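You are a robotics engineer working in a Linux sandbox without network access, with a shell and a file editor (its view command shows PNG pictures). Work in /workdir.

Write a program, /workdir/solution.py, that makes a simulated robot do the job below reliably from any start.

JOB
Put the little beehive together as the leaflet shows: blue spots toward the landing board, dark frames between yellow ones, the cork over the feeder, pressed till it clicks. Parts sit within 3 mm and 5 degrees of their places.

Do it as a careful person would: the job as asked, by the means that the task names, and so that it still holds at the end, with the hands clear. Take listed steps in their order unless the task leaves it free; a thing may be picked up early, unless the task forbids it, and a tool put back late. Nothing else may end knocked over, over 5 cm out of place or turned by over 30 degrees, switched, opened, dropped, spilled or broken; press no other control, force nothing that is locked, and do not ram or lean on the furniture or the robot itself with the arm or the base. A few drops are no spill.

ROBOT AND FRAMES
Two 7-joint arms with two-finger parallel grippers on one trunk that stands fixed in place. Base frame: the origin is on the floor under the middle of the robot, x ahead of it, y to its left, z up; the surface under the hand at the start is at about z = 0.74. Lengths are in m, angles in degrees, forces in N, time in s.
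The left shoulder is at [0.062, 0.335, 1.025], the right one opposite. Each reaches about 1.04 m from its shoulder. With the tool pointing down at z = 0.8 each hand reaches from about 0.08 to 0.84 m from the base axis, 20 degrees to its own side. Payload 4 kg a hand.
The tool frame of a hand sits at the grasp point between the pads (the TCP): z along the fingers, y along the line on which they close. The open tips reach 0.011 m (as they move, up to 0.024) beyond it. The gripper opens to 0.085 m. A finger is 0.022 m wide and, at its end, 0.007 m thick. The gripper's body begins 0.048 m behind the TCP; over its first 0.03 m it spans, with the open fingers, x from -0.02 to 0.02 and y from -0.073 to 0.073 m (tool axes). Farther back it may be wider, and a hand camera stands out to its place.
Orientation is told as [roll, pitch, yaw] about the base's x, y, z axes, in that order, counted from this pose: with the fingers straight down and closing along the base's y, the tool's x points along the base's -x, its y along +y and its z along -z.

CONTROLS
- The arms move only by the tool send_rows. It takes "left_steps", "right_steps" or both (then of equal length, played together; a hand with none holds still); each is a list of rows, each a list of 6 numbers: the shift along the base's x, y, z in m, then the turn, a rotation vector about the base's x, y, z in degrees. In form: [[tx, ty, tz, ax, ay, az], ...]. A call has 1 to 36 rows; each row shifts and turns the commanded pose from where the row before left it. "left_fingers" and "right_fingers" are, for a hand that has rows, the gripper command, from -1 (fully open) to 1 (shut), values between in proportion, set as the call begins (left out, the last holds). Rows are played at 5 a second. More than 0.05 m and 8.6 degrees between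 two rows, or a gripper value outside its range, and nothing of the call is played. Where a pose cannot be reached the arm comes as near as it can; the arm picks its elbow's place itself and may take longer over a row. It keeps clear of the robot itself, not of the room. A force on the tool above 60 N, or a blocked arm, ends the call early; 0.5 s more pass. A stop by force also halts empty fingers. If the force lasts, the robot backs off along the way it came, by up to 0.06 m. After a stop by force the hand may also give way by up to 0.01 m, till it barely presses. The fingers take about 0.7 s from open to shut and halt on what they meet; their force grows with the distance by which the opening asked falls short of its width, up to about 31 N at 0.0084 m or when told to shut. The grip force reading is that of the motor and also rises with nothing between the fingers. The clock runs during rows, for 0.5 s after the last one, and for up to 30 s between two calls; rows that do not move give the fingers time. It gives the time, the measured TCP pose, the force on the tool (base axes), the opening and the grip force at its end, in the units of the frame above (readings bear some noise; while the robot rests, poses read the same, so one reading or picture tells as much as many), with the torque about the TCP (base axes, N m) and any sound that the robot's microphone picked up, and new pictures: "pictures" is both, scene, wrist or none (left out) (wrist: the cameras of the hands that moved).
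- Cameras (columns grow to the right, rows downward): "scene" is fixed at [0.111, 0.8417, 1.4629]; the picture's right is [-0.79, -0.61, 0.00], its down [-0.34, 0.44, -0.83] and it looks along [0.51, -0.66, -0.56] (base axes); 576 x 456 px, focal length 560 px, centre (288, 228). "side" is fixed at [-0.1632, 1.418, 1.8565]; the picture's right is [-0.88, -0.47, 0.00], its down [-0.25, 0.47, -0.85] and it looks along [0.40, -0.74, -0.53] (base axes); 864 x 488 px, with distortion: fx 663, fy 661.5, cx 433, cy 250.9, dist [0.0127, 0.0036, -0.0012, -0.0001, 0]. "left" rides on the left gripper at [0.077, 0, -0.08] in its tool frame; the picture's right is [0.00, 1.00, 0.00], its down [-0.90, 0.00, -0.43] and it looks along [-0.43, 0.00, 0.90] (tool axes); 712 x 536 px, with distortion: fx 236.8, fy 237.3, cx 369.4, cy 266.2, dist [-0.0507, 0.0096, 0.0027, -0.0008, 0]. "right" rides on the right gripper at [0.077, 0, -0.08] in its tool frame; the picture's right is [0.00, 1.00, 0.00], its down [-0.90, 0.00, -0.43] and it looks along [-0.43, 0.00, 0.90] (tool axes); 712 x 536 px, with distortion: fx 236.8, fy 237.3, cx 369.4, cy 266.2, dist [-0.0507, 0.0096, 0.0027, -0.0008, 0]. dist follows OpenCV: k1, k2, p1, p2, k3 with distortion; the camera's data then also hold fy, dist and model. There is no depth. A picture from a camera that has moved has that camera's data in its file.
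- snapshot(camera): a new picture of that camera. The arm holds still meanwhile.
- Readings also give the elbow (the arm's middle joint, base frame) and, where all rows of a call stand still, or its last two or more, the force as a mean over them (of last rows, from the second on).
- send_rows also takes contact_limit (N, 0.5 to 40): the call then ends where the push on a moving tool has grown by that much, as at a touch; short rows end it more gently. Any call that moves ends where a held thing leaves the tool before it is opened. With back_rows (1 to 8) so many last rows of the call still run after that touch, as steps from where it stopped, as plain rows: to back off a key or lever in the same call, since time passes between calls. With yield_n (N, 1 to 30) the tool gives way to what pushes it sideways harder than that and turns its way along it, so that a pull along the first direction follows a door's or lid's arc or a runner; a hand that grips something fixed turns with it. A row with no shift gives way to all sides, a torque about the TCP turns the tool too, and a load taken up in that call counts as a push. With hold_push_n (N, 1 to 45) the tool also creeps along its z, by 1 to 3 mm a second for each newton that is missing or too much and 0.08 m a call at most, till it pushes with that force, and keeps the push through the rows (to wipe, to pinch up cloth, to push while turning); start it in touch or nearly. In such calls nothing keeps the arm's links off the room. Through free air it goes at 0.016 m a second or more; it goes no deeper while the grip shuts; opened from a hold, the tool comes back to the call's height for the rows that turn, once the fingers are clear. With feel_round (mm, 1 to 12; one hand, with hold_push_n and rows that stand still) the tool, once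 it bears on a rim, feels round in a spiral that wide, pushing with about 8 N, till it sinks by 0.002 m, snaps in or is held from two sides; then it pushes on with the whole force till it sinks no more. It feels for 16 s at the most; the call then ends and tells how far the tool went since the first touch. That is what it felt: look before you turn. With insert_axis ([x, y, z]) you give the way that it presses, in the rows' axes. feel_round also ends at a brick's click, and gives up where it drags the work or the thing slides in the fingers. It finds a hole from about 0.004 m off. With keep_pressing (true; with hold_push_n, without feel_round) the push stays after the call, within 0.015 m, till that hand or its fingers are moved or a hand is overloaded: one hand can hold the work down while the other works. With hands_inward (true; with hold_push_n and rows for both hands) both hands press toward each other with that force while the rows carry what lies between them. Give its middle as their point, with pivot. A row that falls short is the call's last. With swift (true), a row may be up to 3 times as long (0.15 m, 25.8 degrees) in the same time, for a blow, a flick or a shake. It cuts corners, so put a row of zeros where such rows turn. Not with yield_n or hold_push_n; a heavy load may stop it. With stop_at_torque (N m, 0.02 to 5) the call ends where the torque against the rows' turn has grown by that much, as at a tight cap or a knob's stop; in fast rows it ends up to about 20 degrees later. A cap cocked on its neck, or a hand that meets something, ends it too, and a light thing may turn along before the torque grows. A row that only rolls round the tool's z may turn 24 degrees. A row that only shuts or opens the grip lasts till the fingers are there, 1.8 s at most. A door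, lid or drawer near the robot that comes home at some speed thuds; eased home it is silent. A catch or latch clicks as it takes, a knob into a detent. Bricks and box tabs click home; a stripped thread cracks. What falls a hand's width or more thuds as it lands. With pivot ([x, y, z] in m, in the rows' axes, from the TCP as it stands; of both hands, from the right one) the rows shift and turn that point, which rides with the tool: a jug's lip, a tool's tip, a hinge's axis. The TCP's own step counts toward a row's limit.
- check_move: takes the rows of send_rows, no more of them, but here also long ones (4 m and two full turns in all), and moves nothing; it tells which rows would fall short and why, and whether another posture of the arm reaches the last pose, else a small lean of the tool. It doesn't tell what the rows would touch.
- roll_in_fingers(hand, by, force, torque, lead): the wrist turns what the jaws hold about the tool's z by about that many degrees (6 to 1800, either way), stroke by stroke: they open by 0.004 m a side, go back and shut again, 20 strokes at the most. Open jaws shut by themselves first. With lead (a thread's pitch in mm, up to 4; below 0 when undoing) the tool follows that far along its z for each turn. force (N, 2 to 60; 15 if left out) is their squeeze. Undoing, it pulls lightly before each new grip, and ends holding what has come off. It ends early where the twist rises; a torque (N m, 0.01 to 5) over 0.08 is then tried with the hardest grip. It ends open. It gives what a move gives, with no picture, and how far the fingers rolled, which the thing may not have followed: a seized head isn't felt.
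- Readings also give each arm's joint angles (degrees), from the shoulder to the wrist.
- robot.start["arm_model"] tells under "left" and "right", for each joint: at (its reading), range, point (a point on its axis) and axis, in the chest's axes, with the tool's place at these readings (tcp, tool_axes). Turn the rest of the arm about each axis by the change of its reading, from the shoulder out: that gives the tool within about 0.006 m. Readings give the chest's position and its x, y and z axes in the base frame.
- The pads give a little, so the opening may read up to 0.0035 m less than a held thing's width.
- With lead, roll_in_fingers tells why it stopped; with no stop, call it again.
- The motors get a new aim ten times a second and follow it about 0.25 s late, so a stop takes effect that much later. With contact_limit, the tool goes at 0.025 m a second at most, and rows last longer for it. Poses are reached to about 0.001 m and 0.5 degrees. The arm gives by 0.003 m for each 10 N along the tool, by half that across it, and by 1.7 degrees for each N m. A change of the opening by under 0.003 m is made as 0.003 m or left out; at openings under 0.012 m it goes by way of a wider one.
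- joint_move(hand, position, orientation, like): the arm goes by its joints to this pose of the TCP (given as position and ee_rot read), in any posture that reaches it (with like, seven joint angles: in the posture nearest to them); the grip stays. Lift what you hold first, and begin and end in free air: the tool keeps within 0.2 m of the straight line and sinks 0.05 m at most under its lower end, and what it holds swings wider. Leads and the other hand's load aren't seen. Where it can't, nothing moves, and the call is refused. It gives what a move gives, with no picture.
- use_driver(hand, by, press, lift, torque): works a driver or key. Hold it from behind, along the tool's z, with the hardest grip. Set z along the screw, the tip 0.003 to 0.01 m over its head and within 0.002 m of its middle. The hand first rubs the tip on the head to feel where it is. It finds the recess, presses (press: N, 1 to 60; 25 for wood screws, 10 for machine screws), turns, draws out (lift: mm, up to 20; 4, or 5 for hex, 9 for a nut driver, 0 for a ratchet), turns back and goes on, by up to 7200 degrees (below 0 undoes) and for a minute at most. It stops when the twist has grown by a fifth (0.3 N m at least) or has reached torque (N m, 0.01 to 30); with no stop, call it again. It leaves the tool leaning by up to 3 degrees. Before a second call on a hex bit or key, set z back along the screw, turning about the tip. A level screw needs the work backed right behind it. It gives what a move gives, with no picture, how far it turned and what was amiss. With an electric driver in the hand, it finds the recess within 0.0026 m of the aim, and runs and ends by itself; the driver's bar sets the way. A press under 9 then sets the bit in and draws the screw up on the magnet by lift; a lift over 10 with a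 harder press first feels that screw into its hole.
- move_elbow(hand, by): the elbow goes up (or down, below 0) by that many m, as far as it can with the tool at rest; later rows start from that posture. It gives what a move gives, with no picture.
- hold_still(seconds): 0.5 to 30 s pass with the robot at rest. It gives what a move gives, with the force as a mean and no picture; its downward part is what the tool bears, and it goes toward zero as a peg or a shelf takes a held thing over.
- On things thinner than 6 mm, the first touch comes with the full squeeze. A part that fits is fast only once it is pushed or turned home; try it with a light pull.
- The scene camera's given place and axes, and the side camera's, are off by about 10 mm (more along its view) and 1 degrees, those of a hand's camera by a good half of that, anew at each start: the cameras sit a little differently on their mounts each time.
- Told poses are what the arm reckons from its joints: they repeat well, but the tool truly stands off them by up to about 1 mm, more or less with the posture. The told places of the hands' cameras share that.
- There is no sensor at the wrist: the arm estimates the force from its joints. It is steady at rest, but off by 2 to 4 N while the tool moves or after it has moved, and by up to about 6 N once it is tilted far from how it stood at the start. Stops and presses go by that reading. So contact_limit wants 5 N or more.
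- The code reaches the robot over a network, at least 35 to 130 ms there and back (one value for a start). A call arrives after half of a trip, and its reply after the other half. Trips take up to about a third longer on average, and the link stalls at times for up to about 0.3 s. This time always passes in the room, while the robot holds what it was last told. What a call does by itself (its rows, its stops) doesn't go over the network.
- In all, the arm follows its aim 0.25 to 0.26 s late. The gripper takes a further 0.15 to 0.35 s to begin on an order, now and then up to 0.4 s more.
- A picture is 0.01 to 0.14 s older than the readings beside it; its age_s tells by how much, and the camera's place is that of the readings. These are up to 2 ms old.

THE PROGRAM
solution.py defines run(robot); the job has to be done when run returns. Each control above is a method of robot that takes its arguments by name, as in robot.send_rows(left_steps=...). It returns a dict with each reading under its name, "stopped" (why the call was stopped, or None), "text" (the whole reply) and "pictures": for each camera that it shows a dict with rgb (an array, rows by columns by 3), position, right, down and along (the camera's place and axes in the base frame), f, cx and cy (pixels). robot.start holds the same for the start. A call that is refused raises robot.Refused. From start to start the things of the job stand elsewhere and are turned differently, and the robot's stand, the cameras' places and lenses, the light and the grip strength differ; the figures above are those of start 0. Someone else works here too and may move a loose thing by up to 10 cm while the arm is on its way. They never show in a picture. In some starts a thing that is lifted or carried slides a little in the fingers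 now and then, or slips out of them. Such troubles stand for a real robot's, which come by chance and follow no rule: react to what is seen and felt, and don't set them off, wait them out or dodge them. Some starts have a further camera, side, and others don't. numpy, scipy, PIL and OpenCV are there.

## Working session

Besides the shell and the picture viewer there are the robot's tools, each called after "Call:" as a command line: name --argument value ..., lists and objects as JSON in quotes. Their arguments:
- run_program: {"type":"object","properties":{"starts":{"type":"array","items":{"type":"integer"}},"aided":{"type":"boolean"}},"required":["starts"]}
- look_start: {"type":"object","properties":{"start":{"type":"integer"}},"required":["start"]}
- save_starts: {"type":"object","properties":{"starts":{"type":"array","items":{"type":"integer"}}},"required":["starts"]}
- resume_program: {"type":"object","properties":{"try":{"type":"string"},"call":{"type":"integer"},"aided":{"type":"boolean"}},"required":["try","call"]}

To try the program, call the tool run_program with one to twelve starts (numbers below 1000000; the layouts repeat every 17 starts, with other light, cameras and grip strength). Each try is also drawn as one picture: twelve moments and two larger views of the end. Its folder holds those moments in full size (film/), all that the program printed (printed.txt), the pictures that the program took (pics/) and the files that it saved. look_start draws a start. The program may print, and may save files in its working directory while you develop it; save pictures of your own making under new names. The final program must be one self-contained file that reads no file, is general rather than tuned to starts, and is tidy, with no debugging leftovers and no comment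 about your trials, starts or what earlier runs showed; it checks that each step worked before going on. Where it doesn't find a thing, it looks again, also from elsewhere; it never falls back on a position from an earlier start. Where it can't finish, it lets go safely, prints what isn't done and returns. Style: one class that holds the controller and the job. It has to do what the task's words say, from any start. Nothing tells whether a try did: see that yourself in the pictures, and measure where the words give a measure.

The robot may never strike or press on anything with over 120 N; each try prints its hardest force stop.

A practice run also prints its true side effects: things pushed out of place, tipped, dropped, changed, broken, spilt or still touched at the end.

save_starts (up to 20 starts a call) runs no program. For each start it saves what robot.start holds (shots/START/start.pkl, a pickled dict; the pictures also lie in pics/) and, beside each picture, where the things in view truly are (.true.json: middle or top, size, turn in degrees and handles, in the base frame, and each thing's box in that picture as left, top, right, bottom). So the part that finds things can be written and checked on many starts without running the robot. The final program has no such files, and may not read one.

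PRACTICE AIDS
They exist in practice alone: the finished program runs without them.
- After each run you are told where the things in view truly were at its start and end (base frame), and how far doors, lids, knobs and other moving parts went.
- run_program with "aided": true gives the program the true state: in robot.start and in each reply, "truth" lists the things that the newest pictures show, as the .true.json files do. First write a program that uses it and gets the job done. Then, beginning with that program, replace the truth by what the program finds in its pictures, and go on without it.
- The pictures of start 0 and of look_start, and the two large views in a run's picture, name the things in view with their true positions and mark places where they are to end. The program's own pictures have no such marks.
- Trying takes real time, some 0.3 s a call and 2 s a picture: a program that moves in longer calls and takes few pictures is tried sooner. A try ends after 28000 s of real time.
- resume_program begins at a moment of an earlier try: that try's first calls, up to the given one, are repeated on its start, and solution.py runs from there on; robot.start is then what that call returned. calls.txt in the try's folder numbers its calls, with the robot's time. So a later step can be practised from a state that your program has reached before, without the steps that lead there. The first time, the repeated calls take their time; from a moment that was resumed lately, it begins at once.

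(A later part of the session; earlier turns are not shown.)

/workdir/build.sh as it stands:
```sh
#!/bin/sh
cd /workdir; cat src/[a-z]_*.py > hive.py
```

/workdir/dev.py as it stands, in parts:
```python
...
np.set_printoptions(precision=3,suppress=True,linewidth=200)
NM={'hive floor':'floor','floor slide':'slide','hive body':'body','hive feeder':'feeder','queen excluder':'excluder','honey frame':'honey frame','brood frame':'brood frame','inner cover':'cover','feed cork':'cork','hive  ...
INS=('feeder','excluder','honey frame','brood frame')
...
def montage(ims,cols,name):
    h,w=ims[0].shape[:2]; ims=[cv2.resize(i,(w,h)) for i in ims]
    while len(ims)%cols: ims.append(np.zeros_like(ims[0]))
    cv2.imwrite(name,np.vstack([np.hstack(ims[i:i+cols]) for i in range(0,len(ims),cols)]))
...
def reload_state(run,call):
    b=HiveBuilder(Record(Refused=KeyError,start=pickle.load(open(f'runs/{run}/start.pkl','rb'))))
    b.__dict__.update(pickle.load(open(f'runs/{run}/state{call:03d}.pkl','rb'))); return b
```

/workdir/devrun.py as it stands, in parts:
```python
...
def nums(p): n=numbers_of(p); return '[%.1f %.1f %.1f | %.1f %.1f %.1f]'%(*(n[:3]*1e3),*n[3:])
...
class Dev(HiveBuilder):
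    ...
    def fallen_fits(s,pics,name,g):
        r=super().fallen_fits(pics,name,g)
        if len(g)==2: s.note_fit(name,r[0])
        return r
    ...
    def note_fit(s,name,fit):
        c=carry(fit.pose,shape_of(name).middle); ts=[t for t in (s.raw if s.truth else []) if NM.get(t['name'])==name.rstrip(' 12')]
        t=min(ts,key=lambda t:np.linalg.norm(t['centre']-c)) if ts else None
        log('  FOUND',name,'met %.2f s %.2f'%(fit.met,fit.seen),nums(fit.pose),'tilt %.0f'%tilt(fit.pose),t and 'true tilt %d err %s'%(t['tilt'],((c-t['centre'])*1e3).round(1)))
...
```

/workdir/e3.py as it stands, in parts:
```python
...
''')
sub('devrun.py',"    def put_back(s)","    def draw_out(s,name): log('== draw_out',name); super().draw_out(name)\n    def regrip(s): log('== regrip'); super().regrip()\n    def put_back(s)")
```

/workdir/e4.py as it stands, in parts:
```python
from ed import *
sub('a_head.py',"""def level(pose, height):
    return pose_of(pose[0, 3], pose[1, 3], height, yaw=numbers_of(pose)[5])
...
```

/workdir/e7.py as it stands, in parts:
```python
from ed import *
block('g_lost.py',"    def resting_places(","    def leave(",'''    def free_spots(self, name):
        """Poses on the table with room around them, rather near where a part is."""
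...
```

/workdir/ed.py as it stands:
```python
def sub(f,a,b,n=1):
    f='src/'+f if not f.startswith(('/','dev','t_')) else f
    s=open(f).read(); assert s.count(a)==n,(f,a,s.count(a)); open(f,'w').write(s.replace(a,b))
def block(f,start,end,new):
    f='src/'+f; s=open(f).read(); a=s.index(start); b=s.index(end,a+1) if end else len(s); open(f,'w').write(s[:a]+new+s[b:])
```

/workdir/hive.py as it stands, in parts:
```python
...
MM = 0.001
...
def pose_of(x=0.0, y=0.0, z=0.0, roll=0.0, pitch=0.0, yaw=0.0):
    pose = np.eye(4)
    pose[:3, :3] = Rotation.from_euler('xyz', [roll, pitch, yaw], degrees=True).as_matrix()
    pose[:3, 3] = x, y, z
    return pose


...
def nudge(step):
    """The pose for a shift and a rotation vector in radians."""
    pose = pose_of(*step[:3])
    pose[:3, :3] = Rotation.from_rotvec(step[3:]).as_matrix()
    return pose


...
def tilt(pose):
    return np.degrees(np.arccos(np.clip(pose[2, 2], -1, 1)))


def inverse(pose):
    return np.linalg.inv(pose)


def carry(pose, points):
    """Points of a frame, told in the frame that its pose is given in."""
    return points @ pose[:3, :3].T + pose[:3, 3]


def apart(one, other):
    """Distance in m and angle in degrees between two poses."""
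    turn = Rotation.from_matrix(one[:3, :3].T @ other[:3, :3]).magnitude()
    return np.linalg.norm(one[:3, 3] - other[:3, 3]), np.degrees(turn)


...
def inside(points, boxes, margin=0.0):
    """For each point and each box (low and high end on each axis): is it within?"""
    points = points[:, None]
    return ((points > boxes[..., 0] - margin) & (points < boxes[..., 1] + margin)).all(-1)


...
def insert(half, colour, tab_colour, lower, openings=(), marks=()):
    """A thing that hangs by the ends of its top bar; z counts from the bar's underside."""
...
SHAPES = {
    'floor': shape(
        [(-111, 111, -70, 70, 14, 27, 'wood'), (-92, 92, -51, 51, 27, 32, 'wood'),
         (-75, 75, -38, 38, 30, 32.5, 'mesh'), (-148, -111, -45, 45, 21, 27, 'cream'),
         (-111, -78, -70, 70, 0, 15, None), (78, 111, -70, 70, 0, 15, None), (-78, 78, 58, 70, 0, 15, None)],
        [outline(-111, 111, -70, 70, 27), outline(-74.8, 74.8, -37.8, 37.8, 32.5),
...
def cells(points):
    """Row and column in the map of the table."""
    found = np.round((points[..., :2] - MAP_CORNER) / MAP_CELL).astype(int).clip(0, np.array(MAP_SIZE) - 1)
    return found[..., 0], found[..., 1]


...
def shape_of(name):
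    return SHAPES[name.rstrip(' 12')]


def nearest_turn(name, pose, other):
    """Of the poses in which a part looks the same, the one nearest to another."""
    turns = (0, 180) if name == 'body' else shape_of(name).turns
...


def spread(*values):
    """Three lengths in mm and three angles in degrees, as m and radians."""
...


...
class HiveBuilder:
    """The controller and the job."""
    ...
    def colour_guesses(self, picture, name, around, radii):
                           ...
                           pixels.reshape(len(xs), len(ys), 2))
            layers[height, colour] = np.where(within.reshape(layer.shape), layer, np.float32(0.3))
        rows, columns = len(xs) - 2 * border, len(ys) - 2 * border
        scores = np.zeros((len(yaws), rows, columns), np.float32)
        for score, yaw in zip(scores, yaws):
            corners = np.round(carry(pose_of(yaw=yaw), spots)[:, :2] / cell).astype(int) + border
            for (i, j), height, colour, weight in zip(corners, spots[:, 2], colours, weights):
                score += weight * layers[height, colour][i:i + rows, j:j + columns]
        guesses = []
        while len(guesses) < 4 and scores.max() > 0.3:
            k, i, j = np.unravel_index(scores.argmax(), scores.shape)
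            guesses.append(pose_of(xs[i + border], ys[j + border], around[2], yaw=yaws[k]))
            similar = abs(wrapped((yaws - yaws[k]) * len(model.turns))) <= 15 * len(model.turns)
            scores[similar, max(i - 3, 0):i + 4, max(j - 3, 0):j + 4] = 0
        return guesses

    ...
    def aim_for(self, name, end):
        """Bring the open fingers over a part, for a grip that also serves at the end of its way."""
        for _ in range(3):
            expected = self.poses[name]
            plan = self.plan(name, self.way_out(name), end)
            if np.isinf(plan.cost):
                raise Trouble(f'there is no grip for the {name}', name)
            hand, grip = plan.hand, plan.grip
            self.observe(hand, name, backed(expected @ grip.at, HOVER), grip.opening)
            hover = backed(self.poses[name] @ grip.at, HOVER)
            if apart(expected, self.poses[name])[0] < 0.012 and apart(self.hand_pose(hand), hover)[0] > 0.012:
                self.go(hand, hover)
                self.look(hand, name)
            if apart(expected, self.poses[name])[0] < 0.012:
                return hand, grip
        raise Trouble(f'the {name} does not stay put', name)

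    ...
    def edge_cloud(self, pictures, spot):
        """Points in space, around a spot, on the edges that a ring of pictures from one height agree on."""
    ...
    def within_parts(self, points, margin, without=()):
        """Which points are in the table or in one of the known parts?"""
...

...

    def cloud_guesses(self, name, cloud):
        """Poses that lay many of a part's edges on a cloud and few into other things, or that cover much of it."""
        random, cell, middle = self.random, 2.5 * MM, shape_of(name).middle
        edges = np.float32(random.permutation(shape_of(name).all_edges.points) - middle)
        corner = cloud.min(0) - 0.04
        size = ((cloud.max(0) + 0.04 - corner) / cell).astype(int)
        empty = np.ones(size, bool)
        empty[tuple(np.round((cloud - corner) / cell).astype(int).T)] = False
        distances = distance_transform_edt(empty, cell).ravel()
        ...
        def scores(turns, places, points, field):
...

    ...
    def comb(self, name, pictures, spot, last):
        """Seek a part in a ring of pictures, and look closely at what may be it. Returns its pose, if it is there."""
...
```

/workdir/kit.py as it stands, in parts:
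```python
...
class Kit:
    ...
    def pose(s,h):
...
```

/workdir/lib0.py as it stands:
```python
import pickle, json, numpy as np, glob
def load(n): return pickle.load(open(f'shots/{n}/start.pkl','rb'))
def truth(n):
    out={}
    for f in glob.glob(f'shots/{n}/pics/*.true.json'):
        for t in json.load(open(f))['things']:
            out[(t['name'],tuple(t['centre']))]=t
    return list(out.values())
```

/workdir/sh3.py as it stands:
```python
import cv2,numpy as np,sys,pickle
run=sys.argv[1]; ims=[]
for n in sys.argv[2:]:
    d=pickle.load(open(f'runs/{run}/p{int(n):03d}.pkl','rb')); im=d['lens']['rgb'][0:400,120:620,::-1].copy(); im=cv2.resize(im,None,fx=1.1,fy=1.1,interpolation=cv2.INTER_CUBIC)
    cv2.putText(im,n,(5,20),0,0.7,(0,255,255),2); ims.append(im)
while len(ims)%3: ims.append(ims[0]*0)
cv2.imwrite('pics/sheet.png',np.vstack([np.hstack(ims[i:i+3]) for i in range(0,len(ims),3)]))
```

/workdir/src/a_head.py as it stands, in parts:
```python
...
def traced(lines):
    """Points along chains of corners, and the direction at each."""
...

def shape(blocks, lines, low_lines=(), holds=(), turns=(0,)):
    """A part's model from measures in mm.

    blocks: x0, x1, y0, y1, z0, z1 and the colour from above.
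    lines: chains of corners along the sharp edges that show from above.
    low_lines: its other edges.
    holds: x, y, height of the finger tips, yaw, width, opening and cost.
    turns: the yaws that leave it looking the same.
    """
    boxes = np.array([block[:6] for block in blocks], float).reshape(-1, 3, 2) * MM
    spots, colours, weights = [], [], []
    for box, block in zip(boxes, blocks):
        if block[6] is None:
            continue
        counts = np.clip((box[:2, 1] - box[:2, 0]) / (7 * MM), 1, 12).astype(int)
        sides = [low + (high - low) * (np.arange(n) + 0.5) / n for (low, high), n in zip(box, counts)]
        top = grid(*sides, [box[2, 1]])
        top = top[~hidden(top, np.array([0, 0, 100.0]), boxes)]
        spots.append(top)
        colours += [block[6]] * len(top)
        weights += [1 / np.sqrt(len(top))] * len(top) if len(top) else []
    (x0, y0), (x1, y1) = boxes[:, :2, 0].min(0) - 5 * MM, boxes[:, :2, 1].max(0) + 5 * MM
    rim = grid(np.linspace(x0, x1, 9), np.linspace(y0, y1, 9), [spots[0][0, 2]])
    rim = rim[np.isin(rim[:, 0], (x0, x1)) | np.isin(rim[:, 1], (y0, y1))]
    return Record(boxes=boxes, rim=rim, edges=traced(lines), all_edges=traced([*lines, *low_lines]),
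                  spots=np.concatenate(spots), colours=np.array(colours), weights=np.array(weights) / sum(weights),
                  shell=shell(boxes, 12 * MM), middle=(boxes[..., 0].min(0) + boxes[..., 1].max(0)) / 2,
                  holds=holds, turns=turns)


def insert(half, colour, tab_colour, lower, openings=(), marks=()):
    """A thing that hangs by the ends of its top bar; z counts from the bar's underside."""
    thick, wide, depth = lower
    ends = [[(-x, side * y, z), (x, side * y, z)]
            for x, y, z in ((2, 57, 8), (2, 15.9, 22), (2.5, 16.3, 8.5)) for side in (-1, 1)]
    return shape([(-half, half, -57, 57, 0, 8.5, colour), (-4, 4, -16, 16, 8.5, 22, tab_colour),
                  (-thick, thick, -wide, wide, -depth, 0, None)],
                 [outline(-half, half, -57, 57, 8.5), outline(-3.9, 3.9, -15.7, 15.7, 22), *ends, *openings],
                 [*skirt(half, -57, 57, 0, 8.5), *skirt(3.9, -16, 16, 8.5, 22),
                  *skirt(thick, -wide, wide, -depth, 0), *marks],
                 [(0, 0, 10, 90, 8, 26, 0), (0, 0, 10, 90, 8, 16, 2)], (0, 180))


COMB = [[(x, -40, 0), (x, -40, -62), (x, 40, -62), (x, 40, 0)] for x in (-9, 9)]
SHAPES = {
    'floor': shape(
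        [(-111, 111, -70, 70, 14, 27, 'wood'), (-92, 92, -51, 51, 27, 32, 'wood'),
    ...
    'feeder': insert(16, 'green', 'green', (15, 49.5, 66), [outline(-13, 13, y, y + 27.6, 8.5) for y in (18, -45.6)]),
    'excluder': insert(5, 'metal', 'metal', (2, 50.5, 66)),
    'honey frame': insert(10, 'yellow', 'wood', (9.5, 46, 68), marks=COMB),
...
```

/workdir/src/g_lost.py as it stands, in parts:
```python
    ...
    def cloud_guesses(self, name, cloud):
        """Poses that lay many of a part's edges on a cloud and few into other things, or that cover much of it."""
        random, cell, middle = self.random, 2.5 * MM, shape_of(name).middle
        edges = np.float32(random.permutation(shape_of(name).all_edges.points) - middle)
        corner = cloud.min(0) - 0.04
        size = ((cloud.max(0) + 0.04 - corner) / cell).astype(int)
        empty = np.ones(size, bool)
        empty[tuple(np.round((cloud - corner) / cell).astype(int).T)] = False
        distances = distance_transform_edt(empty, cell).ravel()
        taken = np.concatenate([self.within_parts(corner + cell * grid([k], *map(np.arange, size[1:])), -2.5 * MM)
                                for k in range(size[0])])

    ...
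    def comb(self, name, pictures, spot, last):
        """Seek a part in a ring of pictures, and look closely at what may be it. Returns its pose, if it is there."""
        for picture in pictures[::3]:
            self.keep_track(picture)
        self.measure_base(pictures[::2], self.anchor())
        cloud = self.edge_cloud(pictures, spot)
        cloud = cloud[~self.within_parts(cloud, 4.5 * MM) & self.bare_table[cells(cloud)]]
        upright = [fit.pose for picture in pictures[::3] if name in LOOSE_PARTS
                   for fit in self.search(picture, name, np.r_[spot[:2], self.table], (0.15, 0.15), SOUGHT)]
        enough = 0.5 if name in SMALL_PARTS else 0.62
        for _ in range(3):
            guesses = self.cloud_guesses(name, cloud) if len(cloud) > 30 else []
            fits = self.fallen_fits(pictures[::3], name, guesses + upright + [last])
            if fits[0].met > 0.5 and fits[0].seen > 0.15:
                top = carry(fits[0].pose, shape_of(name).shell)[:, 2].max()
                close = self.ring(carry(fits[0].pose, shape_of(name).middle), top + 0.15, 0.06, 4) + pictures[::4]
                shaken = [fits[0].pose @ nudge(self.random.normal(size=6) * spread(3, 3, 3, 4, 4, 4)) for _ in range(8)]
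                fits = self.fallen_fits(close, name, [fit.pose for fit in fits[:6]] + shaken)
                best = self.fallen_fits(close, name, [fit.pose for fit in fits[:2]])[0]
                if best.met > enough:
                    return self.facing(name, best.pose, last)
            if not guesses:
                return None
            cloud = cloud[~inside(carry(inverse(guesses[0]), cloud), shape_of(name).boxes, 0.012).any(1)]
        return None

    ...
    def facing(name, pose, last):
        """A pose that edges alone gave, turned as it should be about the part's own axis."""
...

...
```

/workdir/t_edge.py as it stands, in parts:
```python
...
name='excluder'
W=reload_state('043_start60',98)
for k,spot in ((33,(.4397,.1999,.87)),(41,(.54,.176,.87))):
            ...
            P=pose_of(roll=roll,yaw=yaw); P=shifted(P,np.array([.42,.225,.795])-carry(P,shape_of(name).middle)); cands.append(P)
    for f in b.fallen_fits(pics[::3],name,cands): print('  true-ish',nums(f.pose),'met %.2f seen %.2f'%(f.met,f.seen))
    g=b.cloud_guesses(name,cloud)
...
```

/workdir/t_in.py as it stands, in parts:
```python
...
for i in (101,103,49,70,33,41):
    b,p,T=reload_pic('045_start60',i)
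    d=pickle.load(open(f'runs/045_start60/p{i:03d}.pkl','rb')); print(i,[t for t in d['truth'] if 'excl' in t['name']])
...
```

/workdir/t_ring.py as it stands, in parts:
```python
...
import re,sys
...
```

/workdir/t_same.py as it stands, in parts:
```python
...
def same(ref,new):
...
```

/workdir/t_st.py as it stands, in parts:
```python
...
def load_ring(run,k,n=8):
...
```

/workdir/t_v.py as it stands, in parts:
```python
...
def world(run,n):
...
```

View /workdir/v.png

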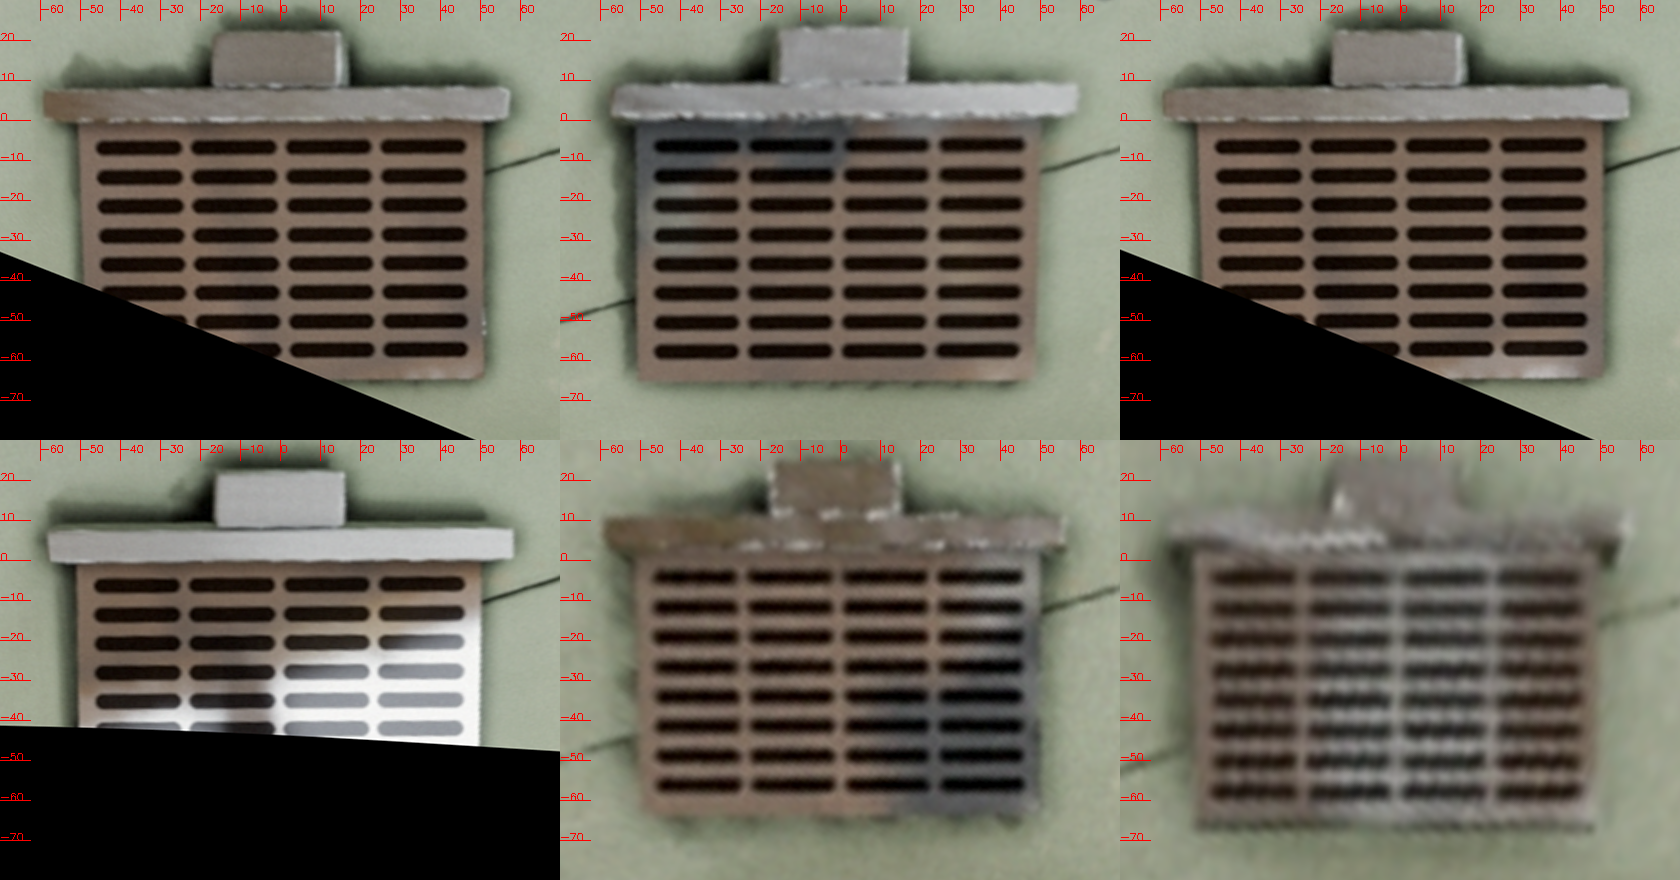

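```bash
cd /workdir && cat > t_edge2.py <<'E'
from t_st import load_ring
from dev import *
from devrun import nums
import sys,time,inspect,textwrap
name='excluder'
src=textwrap.dedent(inspect.getsource(HiveBuilder.cloud_guesses)).replace("    guesses = []\n","    self.dbg=(poses,score,np.array(covered),field,scores,edges)\n    guesses = []\n")
ns=dict(vars(hive)); exec(src,ns); HiveBuilder.cloud_guesses=ns['cloud_guesses']
W=reload_state('043_start60',98)
P=pose_of(.3772,.1988,.7444,18.7,-89.5,-35.7); ims=[]
for k,spot in ((33,(.4397,.1999,.87)),(41,(.604,.04,.87)),(61,(.54,.184,.87)),(93,(.404,.2,.8158))):
    b,pics,T=load_ring('045_start60',k); b.bare_table=W.bare_table; b.poses.pop(name,None)
    raw=b.edge_cloud(pics,np.array(spot)); cloud=raw[~b.within_parts(raw,4.5*MM)&b.bare_table[cells(raw)]]
    on=inside(carry(inverse(P),raw),shape_of(name).boxes,12*MM).any(1)
    print('ring',k,'cloud',len(cloud),'raw on part',on.sum(),'z',(np.percentile(raw[on,2],[5,25,50,75,95])-b.table)*1e3)
    im=np.zeros((500,500,3),np.uint8)
    for q in raw:
        u,v=int((q[1]-.19)*-1500+250),int((q[0]-.4)*-1500+250); h=(q[2]-b.table)*1e3
        if 0<=u<500 and 0<=v<500: im[v,u]=(0,0,255) if h<2 else (0,160,255) if h<4.5 else (0,255,0) if h<12 else (255,200,100)
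    ims.append(cv2.dilate(im,np.ones((2,2),np.uint8)))
    g=b.cloud_guesses(name,cloud); poses,score,cov,field,scores,edges=b.dbg; m=shape_of(name).middle
    offs=np.array([apart(P,nearest_turn(name,p,P)) for p in poses]); rank=np.argsort(np.argsort(-score))
    print('  top',np.sort(score)[::-1][[0,5,40,200]],'true score',scores(Rotation.from_matrix([P[:3,:3]]),carry(P,m)[None],edges[:250],field),'max cov',cov.max())
    for j in np.argsort(offs[:,0]/.005+offs[:,1]/8)[:2]: print('  ',offs[j],'score %.2f rank %d cov %d'%(score[j],rank[j],cov[j]))
    f=b.fallen_fits(pics[::3],name,[P])[0]; print('  true fit met %.2f seen %.2f'%(f.met,f.seen),nums(f.pose))
    for f in b.fallen_fits(pics[::3],name,g)[:2]: print('  guess',np.array(apart(P,nearest_turn(name,f.pose,P))),'met %.2f seen %.2f'%(f.met,f.seen))
montage(ims,4,'v.png')
E
python t_edge2.py
```

```text
ring 33 cloud 2623 raw on part 6747 z [3.4459 3.494  3.5154 7.1653 7.217 ]
  top [0.2869 0.2787 0.2681 0.248 ] true score [0.1086] max cov 486
   [0.0038 1.2673] score 0.18 rank 996 cov 483
   [0.004  1.3137] score 0.19 rank 884 cov 481
  true fit met 0.70 seen 0.66 [375.0 199.2 745.0 | 8.0 -88.2 -25.0]
  guess [0.0028 2.2236] met 0.70 seen 0.67
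  guess [ 0.0249 90.9259] met 0.48 seen 0.66
ring 41 cloud 1798 raw on part 2333 z [-0.2372  3.4603  7.0952  7.195  10.7046]
  top [0.2363 0.2254 0.2143 0.1955] true score [0.0386] max cov 241
   [ 0.0087 46.1998] score 0.12 rank 1553 cov 153
   [ 0.0155 47.4369] score 0.15 rank 1240 cov 135
  true fit met 0.58 seen 0.61 [374.2 198.3 740.7 | -87.6 -89.7 71.4]
  guess [  0.0381 175.1324] met 0.61 seen 0.71
  guess [  0.03   173.2806] met 0.52 seen 0.72
ring 61 cloud 5348 raw on part 7308 z [3.4521 3.4852 7.1137 7.1545 7.2009]
  top [0.3353 0.3272 0.312  0.2789] true score [0.1414] max cov 764
   [0.0041 0.5506] score 0.22 rank 897 cov 731
   [0.0036 2.1647] score 0.20 rank 1153 cov 752
  true fit met 0.70 seen 0.61 [375.7 198.5 745.4 | -6.9 -84.5 -9.9]
  guess [0.0022 5.7669] met 0.57 seen 0.60
  guess [0.0041 5.7039] met 0.55 seen 0.61
ring 93 cloud 8454 raw on part 9472 z [2.0327 4.6895 4.7519 7.3035 9.864 ]
  top [0.3872 0.3751 0.3488 0.3304] true score [0.2129] max cov 1630
   [0.0018 0.5596] score 0.33 rank 166 cov 1586
   [0.0014 1.164 ] score 0.32 rank 283 cov 1577
  true fit met 0.64 seen 0.64 [377.0 199.3 744.1 | -17.9 -87.1 1.0]
  guess [0.0038 5.0448] met 0.43 seen 0.64
  guess [0.0033 9.1679] met 0.42 seen 0.65
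```

View /workdir/v.png

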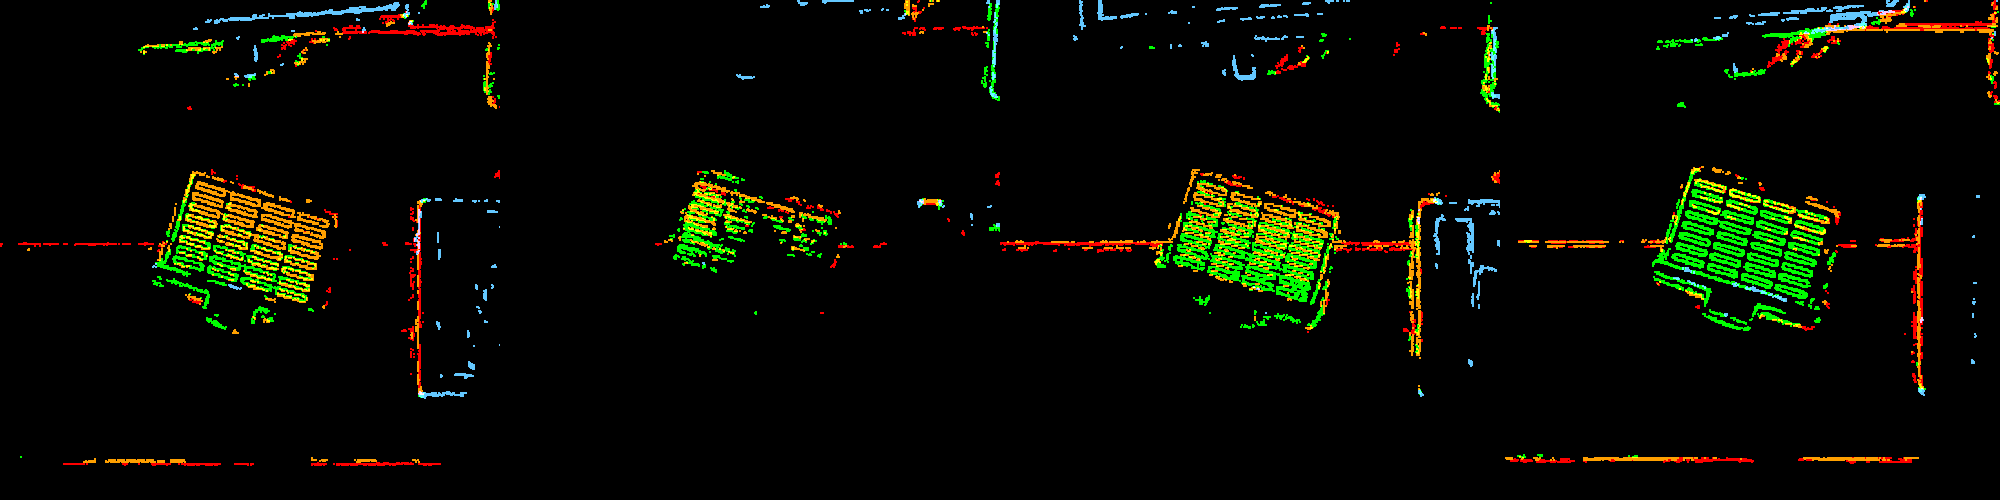

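```bash
cd /workdir && cat > t_edge3.py <<'E'
from t_st import load_ring
from dev import *
from devrun import nums
import sys,time
name='excluder'
mode=sys.argv[1]
rows=[(-5.2-7.33*r,-8.6-7.33*r) for r in range(8)]
if mode=='all': marks=[[(x,-46,z),(x,46,z)] for x in (-2,2) for r in rows for z in r]
elif mode=='half': marks=[[(x,y,z),(x,y+21,z)] for x in (-2,2) for y in (-46,25) for r in rows for z in r]
else: marks=()
hive.SHAPES['excluder']=insert(5,'metal','metal',(2,50.5,66),marks=marks)
W=reload_state('043_start60',98)
F=pose_of(.3755,.199,.7448,8,-87.5,-25); S=pose_of(.4178,.2031,.7966,84.5,.4,-1.8)
cache=pickle.load(open('exclouds.pkl','rb')) if os.path.exists('exclouds.pkl') else {}
for run,k,spot,P,close in (('045',33,(.4397,.1999,.87),F,101),('045',41,(.604,.04,.87),F,49),('045',61,(.54,.184,.87),F,69),('045',81,(.484,-.04,.84),F,89),('045',93,(.404,.2,.8158),F,77),('043',33,(.4397,.1999,.87),S,0),('043',41,(.54,.176,.87),S,0)):
    b,pics,T=load_ring(run+'_start60',k); b.bare_table=W.bare_table; b.poses.pop(name,None)
    if (run,k) not in cache:
        raw=b.edge_cloud(pics,np.array(spot)); cache[run,k]=raw[~b.within_parts(raw,4.5*MM)&b.bare_table[cells(raw)]]; pickle.dump(cache,open('exclouds.pkl','wb'))
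    cloud=cache[run,k]; out=[]
    cl=load_ring(run+'_start60',close,4)[1]+pics[::4] if close else pics
    off=lambda f:'%.0fmm %.0fdeg met %.2f'%(apart(P,nearest_turn(name,f.pose,P))[0]*1e3,apart(P,nearest_turn(name,f.pose,P))[1],f.met)
    for seed in range(2):
        b.random=np.random.default_rng(seed)
        fits=b.fallen_fits(pics[::3],name,b.cloud_guesses(name,cloud)); first=fits[0]
        shaken=[fits[0].pose@nudge(b.random.normal(size=6)*spread(3,3,3,4,4,4)) for _ in range(8)]
        fits=b.fallen_fits(cl,name,[f.pose for f in fits[:6]]+shaken); best=b.fallen_fits(cl,name,[f.pose for f in fits[:2]])[0]
        out.append(off(first)+' -> '+off(best))
    print(mode,run,k,' | '.join(out),'| true',off(b.fallen_fits(cl,name,[P])[0]),'alias',off(b.fallen_fits(cl,name,[P@pose_of(z=.0073)])[0]),flush=True)
E
python t_edge3.py none > o1.txt; (python t_edge3.py all > o2.txt &  python t_edge3.py half > o3.txt; wait); cat o1.txt o2.txt o3.txt
```

```text
none 045 33 1mm 1deg met 0.70 -> 1mm 0deg met 0.59 | 1mm 1deg met 0.70 -> 2mm 0deg met 0.59 | true 1mm 0deg met 0.57 alias 7mm 0deg met 0.44
none 045 41 40mm 173deg met 0.61 -> 39mm 171deg met 0.36 | 33mm 176deg met 0.54 -> 38mm 178deg met 0.35 | true 1mm 1deg met 0.61 alias 7mm 1deg met 0.42
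none 045 61 3mm 7deg met 0.57 -> 2mm 1deg met 0.62 | 9mm 10deg met 0.60 -> 6mm 5deg met 0.44 | true 1mm 0deg met 0.66 alias 7mm 1deg met 0.43
none 045 81 257mm 112deg met 0.37 -> 260mm 112deg met 0.42 | 265mm 77deg met 0.36 -> 268mm 77deg met 0.63 | true 1mm 1deg met 0.64 alias 7mm 1deg met 0.41
none 045 93 2mm 5deg met 0.43 -> 2mm 3deg met 0.65 | 10mm 7deg met 0.51 -> 10mm 3deg met 0.51 | true 1mm 1deg met 0.69 alias 7mm 2deg met 0.38
none 043 33 132mm 114deg met 0.44 -> 132mm 115deg met 0.40 | 132mm 117deg met 0.41 -> 133mm 119deg met 0.40 | true 0mm 1deg met 0.63 alias 6mm 1deg met 0.47
none 043 41 0mm 0deg met 0.66 -> 0mm 0deg met 0.65 | 4mm 4deg met 0.53 -> 0mm 0deg met 0.64 | true 0mm 0deg met 0.65 alias 8mm 1deg met 0.45
all 045 33 8mm 1deg met 0.72 -> 7mm 1deg met 0.49 | 8mm 1deg met 0.72 -> 13mm 1deg met 0.46 | true 2mm 0deg met 0.63 alias 6mm 0deg met 0.53
all 045 41 9mm 4deg met 0.73 -> 6mm 9deg met 0.53 | 13mm 6deg met 0.73 -> 4mm 2deg met 0.67 | true 1mm 1deg met 0.74 alias 6mm 2deg met 0.64
all 045 61 1mm 2deg met 0.86 -> 1mm 1deg met 0.62 | 1mm 2deg met 0.87 -> 1mm 1deg met 0.62 | true 1mm 1deg met 0.63 alias 6mm 2deg met 0.54
all 045 81 58mm 175deg met 0.48 -> 55mm 172deg met 0.43 | 55mm 175deg met 0.51 -> 54mm 179deg met 0.51 | true 1mm 0deg met 0.83 alias 6mm 0deg met 0.70
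all 045 93 1mm 1deg met 0.85 -> 1mm 0deg met 0.83 | 1mm 1deg met 0.85 -> 1mm 0deg met 0.83 | true 1mm 0deg met 0.83 alias 6mm 1deg met 0.66
all 043 33 150mm 103deg met 0.26 -> 155mm 102deg met 0.23 | 160mm 131deg met 0.22 -> 168mm 127deg met 0.27 | true 1mm 1deg met 0.63 alias 8mm 1deg met 0.53
all 043 41 5mm 2deg met 0.66 -> 7mm 0deg met 0.67 | 2mm 1deg met 0.82 -> 2mm 1deg met 0.81 | true 1mm 1deg met 0.82 alias 8mm 1deg met 0.68
half 045 33 1mm 4deg met 0.70 -> 2mm 0deg met 0.63 | 3mm 4deg met 0.67 -> 6mm 1deg met 0.53 | true 2mm 0deg met 0.62 alias 6mm 0deg met 0.53
half 045 41 9mm 5deg met 0.77 -> 7mm 6deg met 0.50 | 4mm 3deg met 0.76 -> 2mm 0deg met 0.72 | true 1mm 1deg met 0.73 alias 6mm 2deg met 0.62
half 045 61 4mm 4deg met 0.73 -> 9mm 3deg met 0.53 | 2mm 4deg met 0.76 -> 5mm 1deg met 0.57 | true 1mm 1deg met 0.64 alias 6mm 2deg met 0.53
half 045 81 13mm 8deg met 0.56 -> 11mm 7deg met 0.42 | 68mm 177deg met 0.54 -> 68mm 177deg met 0.54 | true 1mm 0deg met 0.81 alias 6mm 0deg met 0.67
half 045 93 1mm 0deg met 0.82 -> 1mm 0deg met 0.82 | 1mm 0deg met 0.83 -> 1mm 0deg met 0.82 | true 1mm 0deg met 0.82 alias 6mm 1deg met 0.64
half 043 33 156mm 171deg met 0.25 -> 161mm 175deg met 0.23 | 114mm 103deg met 0.28 -> 115mm 105deg met 0.27 | true 1mm 1deg met 0.64 alias 8mm 1deg met 0.54
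half 043 41 1mm 1deg met 0.80 -> 2mm 1deg met 0.78 | 1mm 0deg met 0.78 -> 2mm 1deg met 0.78 | true 1mm 1deg met 0.79 alias 8mm 1deg met 0.64
```

```bash
cd /workdir && python - <<'E'
s=open('t_edge3.py').read()
s=s.replace("hive.SHAPES['excluder']=insert(5,'metal','metal',(2,50.5,66),marks=marks)","PLAIN=hive.SHAPES['excluder']; MARKED=insert(5,'metal','metal',(2,50.5,66),marks=marks)")
s=s.replace("fits=b.fallen_fits(pics[::3],name,b.cloud_guesses(name,cloud)); first=fits[0]","hive.SHAPES['excluder']=MARKED; g=b.cloud_guesses(name,cloud); hive.SHAPES['excluder']=PLAIN; fits=b.fallen_fits(pics[::3],name,g); first=fits[0]")
s=s.replace("elif mode=='half'","elif mode=='mid': marks=[[(0,-46,sum(r)/2),(0,46,sum(r)/2)] for r in rows]*3\nelif mode=='half'")
s=s.replace("range(2):\n        b.random","range(3):\n        b.random").replace(""",'| true',off(b.fallen_fits(cl,name,[P])[0]),'alias',off(b.fallen_fits(cl,name,[P@pose_of(z=.0073)])[0])""","")
open('t_edge4.py','w').write(s)
E
(python t_edge4.py all > o2.txt &  python t_edge4.py mid > o3.txt; wait); cat o2.txt o3.txt
```

```text
all 045 33 2mm 3deg met 0.61 -> 1mm 0deg met 0.52 | 8mm 12deg met 0.56 -> 8mm 13deg met 0.38 | 7mm 1deg met 0.56 -> 7mm 0deg met 0.44
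all 045 41 4mm 6deg met 0.57 -> 3mm 7deg met 0.49 | 5mm 5deg met 0.64 -> 2mm 2deg met 0.57 | 5mm 6deg met 0.58 -> 4mm 3deg met 0.54
all 045 61 1mm 2deg met 0.67 -> 1mm 0deg met 0.66 | 0mm 4deg met 0.70 -> 1mm 0deg met 0.66 | 6mm 11deg met 0.64 -> 3mm 13deg met 0.45
all 045 81 56mm 173deg met 0.43 -> 55mm 168deg met 0.33 | 52mm 176deg met 0.43 -> 51mm 176deg met 0.34 | 76mm 171deg met 0.39 -> 76mm 169deg met 0.25
all 045 93 2mm 1deg met 0.64 -> 1mm 1deg met 0.69 | 2mm 1deg met 0.63 -> 1mm 1deg met 0.69 | 2mm 1deg met 0.64 -> 1mm 1deg met 0.69
all 043 33 148mm 141deg met 0.28 -> 147mm 143deg met 0.26 | 162mm 127deg met 0.22 -> 163mm 128deg met 0.30 | 153mm 137deg met 0.27 -> 161mm 140deg met 0.26
all 043 41 1mm 1deg met 0.60 -> 0mm 0deg met 0.65 | 0mm 0deg met 0.66 -> 0mm 0deg met 0.65 | 0mm 0deg met 0.66 -> 0mm 0deg met 0.65
mid 045 33 7mm 1deg met 0.56 -> 1mm 0deg met 0.54 | 7mm 1deg met 0.56 -> 7mm 0deg met 0.44 | 1mm 1deg met 0.71 -> 1mm 0deg met 0.59
mid 045 41 5mm 5deg met 0.63 -> 2mm 2deg met 0.59 | 2mm 6deg met 0.62 -> 2mm 5deg met 0.48 | 5mm 6deg met 0.64 -> 2mm 2deg met 0.58
mid 045 61 1mm 3deg met 0.71 -> 1mm 0deg met 0.66 | 1mm 2deg met 0.70 -> 1mm 0deg met 0.66 | 1mm 3deg met 0.70 -> 1mm 0deg met 0.66
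mid 045 81 35mm 34deg met 0.38 -> 40mm 30deg met 0.30 | 10mm 2deg met 0.46 -> 9mm 6deg met 0.39 | 35mm 47deg met 0.38 -> 43mm 10deg met 0.30
mid 045 93 2mm 1deg met 0.63 -> 1mm 1deg met 0.69 | 2mm 1deg met 0.65 -> 1mm 1deg met 0.69 | 2mm 6deg met 0.65 -> 2mm 3deg met 0.65
mid 043 33 159mm 132deg met 0.30 -> 159mm 130deg met 0.30 | 150mm 117deg met 0.23 -> 162mm 135deg met 0.21 | 148mm 92deg met 0.37 -> 154mm 87deg met 0.33
mid 043 41 1mm 2deg met 0.54 -> 0mm 0deg met 0.65 | 1mm 1deg met 0.67 -> 0mm 0deg met 0.65 | 0mm 0deg met 0.66 -> 0mm 0deg met 0.65
```

```bash
cd /workdir && python - <<'E'
from ed import *
sub('a_head.py',"def shape(blocks, lines, low_lines=(), holds=(), turns=(0,)):","def shape(blocks, lines, low_lines=(), holds=(), turns=(0,), pattern=()):")
sub('a_head.py',"""    turns: the yaws that leave it looking the same.
""","""    turns: the yaws that leave it looking the same.
    pattern: lines on its faces that help to find it, but are too much alike to measure it by.
""")
sub('a_head.py',"""                  holds=holds, turns=turns)""","""                  traces=traced([*lines, *low_lines, *pattern]).points, holds=holds, turns=turns)""")
sub('a_head.py',"def insert(half, colour, tab_colour, lower, openings=(), marks=()):","def insert(half, colour, tab_colour, lower, openings=(), marks=(), pattern=()):")
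sub('a_head.py',"(0, 0, 10, 90, 8, 16, 2)], (0, 180))","(0, 0, 10, 90, 8, 16, 2)], (0, 180), pattern)")
sub('a_head.py',"""SHAPES = {
""","""SLOTS = [[(x, -46, z), (x, 46, z)] for x in (-2, 0, 2) for z in np.linspace(-6.9, -58.2, 8)]
SHAPES = {
""")
sub('a_head.py',"(2, 50.5, 66)),","(2, 50.5, 66), pattern=SLOTS),")
sub('g_lost.py',"random.permutation(shape_of(name).all_edges.points)","random.permutation(shape_of(name).traces)")
block('g_lost.py',"                shaken = [fits[0].pose @ nudge(","            if not guesses:",'''                for _ in range(2):
                    steps = self.random.normal(size=(8, 6)) * spread(3, 3, 3, 4, 4, 4)
                    shaken = [fits[0].pose @ nudge(step) for step in steps]
                    fits = self.fallen_fits(close, name, [fit.pose for fit in fits[:6]] + shaken)
                if fits[0].met > enough:
                    return self.facing(name, fits[0].pose, last)
''')
sub('devrun.py',"""        if len(g)==2: s.note_fit(name,r[0])""","""        if len(pics)==6 and len(g)<=14:
            s.nff=getattr(s,'nff',0)+1
            if s.nff%2==0: s.note_fit(name,r[0])""")
E
./build.sh; awk 'length>120' src/*.py; cat t_comb.py; grep -c "RING first" runs/03[0-4]*/log.txt runs/02[3-8]*/log.txt | grep -v ":0"
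```

```text
from t_st import *
from devrun import nums
import re,sys,glob
def cases(pat):
    for f in sorted(glob.glob(f'runs/{pat}/log.txt')):
        run=f.split('/')[1]; name=None; out=[]
        for l in open(f):
            m=re.match(r"=== SETTLE \['([^']+)'",l) or re.match(r"### DROP\w* (.+?) [\d.]+",l)
            if m: name=m.group(1); fresh=True
            m=re.match(r'  RING first (\d+) \[(.*?)\] \S+ \S+ (\d+)',l)
            if m and m.group(3)=='8' and name and fresh: out.append([run,name,int(m.group(1)),np.array(m.group(2).split(),float),None]); fresh=False
            elif m and m.group(3)=='4' and out and out[-1][2]+8==int(m.group(1)): out[-1][4]=int(m.group(1))
        seen=set()
        for c in out:
            key=(c[1],*np.round(c[3][:2]/.06))
            if key not in seen: seen.add(key); yield c
def comb(run,name,k,spot,k2):
    b,pics,T=load_ring(run,k); W=pickle.load(open(f'runs/{run}/world.pkl','rb')); b.bare_table=W['bare_table']
    close=load_ring(run,k2,4)[1] if k2 else pics[1::2]
    seq=[pics]; b.ring=lambda *a: seq.pop() if seq else close
    last=b.poses.pop(name,None); last=pose_of(*spot[:2],1.0) if last is None else last
    ts=[t for t in T if NM.get(t['name'])==name.rstrip(' 12')]
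    def note(name,fit):
        c=carry(fit.pose,shape_of(name).middle); t=min(ts,key=lambda t:np.linalg.norm(t['centre']-c)) if ts else None
        print('  ',run,k,name,'met %.2f s %.2f'%(fit.met,fit.seen),'tilt %.0f'%tilt(fit.pose),t and 'true %d err %s'%(t['tilt'],((c-t['centre'])*1e3).round(1)),'%.0fs'%(time.time()-t0),flush=True)
    b.note_fit=note; t0=time.time()
    P=b.comb(name,spot,last)
    if P is None: print('  ',run,k,name,'NOT FOUND')
    return b,P
if __name__=='__main__':
    for c in cases(sys.argv[1]): comb(*c)
runs/030_start50/log.txt:4
runs/031_start49/log.txt:15
runs/032_start48/log.txt:7
runs/033_start52/log.txt:8
runs/033_start53/log.txt:10
runs/033_start54/log.txt:34
runs/033_start55/log.txt:6
runs/034_start54/log.txt:4
runs/025_start43/log.txt:20
runs/025_start44/log.txt:4
runs/025_start45/log.txt:22
runs/027_start43/log.txt:4
runs/028_start46/log.txt:8
runs/028_start47/log.txt:9
runs/028_start48/log.txt:116
runs/028_start49/log.txt:92
```

```bash
cd /workdir && cat > t_comb2.py <<'E'
from t_st import load_ring
from dev import *
import re,sys,time
def cases():
    for f in sorted(glob.glob('runs/03[0-4]*/log.txt')+glob.glob('runs/025*/log.txt')+glob.glob('runs/028_start4[67]/log.txt')):
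        run=f.split('/')[1]; ring=close=None; seen=set()
        for l in open(f):
            m=re.match(r'  RING first (\d+) \[(.*?)\] \S+ \S+ (\d+)',l)
            if m and m.group(3)=='8': ring=(int(m.group(1)),np.array(m.group(2).split(),float))
            elif m: close=int(m.group(1))
            m=re.match(r'  FOUND (.+?) met ([\d.]+) s [\d.]+ \[(.*?)\|.*err \[(.*?)\]',l)
            if m and ring and close and np.linalg.norm(np.array(m.group(4).split(),float))<7 and float(m.group(2))>.5:
                key=(m.group(1),*np.round(np.array(m.group(3).split(),float)/40))
                if key not in seen: seen.add(key); yield run,m.group(1),*ring,close,m.group(2)
for j,(run,name,k,spot,k2,old) in enumerate(cases()):
    if j%2!=int(sys.argv[1]): continue
    b,pics,T=load_ring(run,k); w=f'runs/{run}/world.pkl'
    W=pickle.load(open(w if os.path.exists(w) else sorted(glob.glob(f'runs/{run}/state*'))[0],'rb')); b.bare_table=W['bare_table']
    close=load_ring(run,k2,4)[1]; b.ring=lambda *a: list(close)
    b.poses.pop(name,None); last=pose_of(*spot[:2],1.0); t0=time.time()
    ts=[t for t in T if NM.get(t['name'])==name.rstrip(' 12')]
    P=b.comb(name,pics,spot,last)
    if P is None: print(run,k,name,'NOT FOUND',old,flush=True); continue
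    c=carry(P,shape_of(name).middle); t=min(ts,key=lambda t:np.linalg.norm(t['centre']-c))
    print(run,k,name,'tilt %.0f/%d err %.1f'%(tilt(P),t['tilt'],np.linalg.norm(c-t['centre'])*1e3),'%.0fs'%(time.time()-t0),flush=True)
E
export OMP_NUM_THREADS=1 OPENBLAS_NUM_THREADS=1; (timeout 560 python t_comb2.py 0 > o2.txt 2>&1 &  timeout 560 python t_comb2.py 1 > o3.txt 2>&1; wait); sort o2.txt o3.txt
```

```text
025_start43 15 slide tilt 10/11 err 1.1 25s
025_start43 31 slide tilt 0/0 err 0.8 21s
025_start43 63 excluder tilt 88/87 err 0.8 27s
025_start45 114 honey frame 1 tilt 113/113 err 0.6 28s
025_start45 39 slide tilt 0/0 err 0.5 23s
025_start45 57 slide tilt 0/0 err 0.6 18s
025_start45 86 feeder tilt 91/90 err 1.1 25s
028_start46 114 cork tilt 0/0 err 2.2 30s
028_start46 69 brood frame 1 NOT FOUND 0.78
028_start46 81 brood frame 1 tilt 91/90 err 0.7 24s
028_start47 126 roof tilt 38/38 err 1.4 24s
028_start47 43 honey frame 2 tilt 83/83 err 1.5 30s
028_start47 65 honey frame 2 tilt 81/81 err 1.6 25s
028_start47 96 cover tilt 6/6 err 0.4 20s
030_start50 42 honey frame 1 tilt 0/0 err 0.9 24s
030_start50 71 brood frame 2 tilt 0/0 err 0.7 20s
031_start49 101 brood frame 2 tilt 91/90 err 0.6 21s
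031_start49 113 brood frame 2 tilt 89/90 err 1.2 20s
031_start49 169 brood frame 2 tilt 89/90 err 1.0 20s
031_start49 183 brood frame 2 tilt 89/90 err 1.4 22s
032_start48 50 feeder tilt 91/90 err 1.2 20s
032_start48 64 feeder tilt 90/90 err 1.3 20s
033_start52 105 cork tilt 1/0 err 0.9 31s
033_start52 47 brood frame 1 tilt 25/25 err 0.9 29s
033_start52 71 honey frame 1 tilt 1/0 err 1.1 30s
033_start52 85 cover tilt 0/0 err 0.3 27s
033_start53 112 honey frame 1 tilt 4/0 err 2.0 24s
033_start53 134 honey frame 2 tilt 1/0 err 1.0 23s
033_start53 148 honey frame 2 tilt 1/0 err 1.4 27s
033_start53 55 slide tilt 15/16 err 0.8 22s
033_start53 90 excluder NOT FOUND 0.73
033_start54 125 roof tilt 178/180 err 2.6 27s
033_start54 137 roof tilt 180/180 err 1.0 27s
033_start54 64 cover tilt 0/0 err 0.6 28s
033_start54 88 cork tilt 87/90 err 0.5 29s
033_start55 22 body tilt 0/0 err 0.7 28s
033_start55 42 feeder tilt 1/0 err 0.4 29s
033_start55 77 brood frame 2 tilt 7/7 err 1.2 21s
034_start54 137 roof tilt 180/180 err 0.8 30s
034_start54 151 roof tilt 84/84 err 0.5 28s
```

```bash
cd /workdir && grep -B3 -A3 "RING first 90 " runs/033_start53/log.txt | grep -v "send\|PIC" | cut -c1-140; grep "FOUND excluder" runs/033_start53/log.txt; grep -A40 "RING first 69 " runs/028_start46/log.txt | grep "FOUND\|RING" | cut -c1-140
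sed -e "s/if j%2!=int(sys.argv\[1\]): continue/if (run,k) not in (('028_start46',69),('033_start53',90)): continue/" -e "s/enumerate(cases())/enumerate([c for c in cases() for _ in range(4)])/" -e "s/t0=time.time()/t0=time.time(); b.random=np.random.default_rng(j%4+1)/" t_comb2.py > t_comb3.py
mkdir -p old && cat src_bak6/[a-z]_*.py > old/hive.py && cp t_comb3.py old/
export OMP_NUM_THREADS=1 OPENBLAS_NUM_THREADS=1; (timeout 560 python t_comb3.py 0 > o2.txt 2>&1 &  PYTHONPATH=/workdir timeout 560 python old/t_comb3.py 1 > o3.txt 2>&1; wait); echo new; cat o2.txt; echo old; cat o3.txt
```

```text
!!! TROUBLE Trouble('injected')
=== SETTLE ['excluder']  (call 247)
  RING first 90 [ 0.4096 -0.2502  0.8381] 1.0630574825612298 0.055 8
  FOUND excluder met 0.73 s 0.65 [355.1 -261.4 850.8 | 34.3 -3.6 -89.4] tilt 34 true tilt 34 err [-0.5  0.6 -0.4]
  RING first 69 [ 0.4947 -0.0468  0.8697] 1.0946659441237097 0.055 8
  RING first 77 [ 0.6364 -0.0037  0.7847] 0.9808803990713959 0.06 4
  FOUND brood frame 1 met 0.78 s 0.24 [636.2 -8.7 762.3 | 179.9 12.6 87.7] tilt 167 true tilt 169 err [-0.6  1.3 -0.3]
  RING first 81 [ 0.7664 -0.0537  0.8697] 1.0946659441237097 0.055 8
new
028_start46 69 brood frame 1 NOT FOUND 0.78
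028_start46 69 brood frame 1 NOT FOUND 0.78
028_start46 69 brood frame 1 tilt 170/169 err 0.9 22s
028_start46 69 brood frame 1 NOT FOUND 0.78
033_start53 90 excluder NOT FOUND 0.73
033_start53 90 excluder NOT FOUND 0.73
033_start53 90 excluder NOT FOUND 0.73
033_start53 90 excluder tilt 34/34 err 0.8 21s
old
Traceback (most recent call last):
  File "/workdir/old/t_comb3.py", line 1, in <module>
    from t_st import load_ring
  File "/workdir/t_st.py", line 1, in <module>
    from t_ring import *
  File "/workdir/t_ring.py", line 1, in <module>
    from dev import *
  File "/workdir/dev.py", line 1, in <module>
    from hive import *
  File "/workdir/old/hive.py", line 12, in <module>
    import cv2
ModuleNotFoundError: No module named 'cv2'
```

```bash
cd /workdir && echo "PP=$PYTHONPATH"; export OMP_NUM_THREADS=1 OPENBLAS_NUM_THREADS=1; (PYTHONPATH=/workdir:$PYTHONPATH timeout 560 python old/t_comb3.py 1 > o3.txt 2>&1); echo old; cat o3.txt; python sh3.py 033_start53 90 93 96 99 >/dev/null
```

```text
old
028_start46 69 brood frame 1 NOT FOUND 0.78
028_start46 69 brood frame 1 NOT FOUND 0.78
028_start46 69 brood frame 1 tilt 170/169 err 0.9 19s
028_start46 69 brood frame 1 NOT FOUND 0.78
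033_start53 90 excluder tilt 34/34 err 0.8 19s
033_start53 90 excluder tilt 34/34 err 0.8 19s
033_start53 90 excluder tilt 34/34 err 0.8 19s
033_start53 90 excluder tilt 34/34 err 0.8 19s
```

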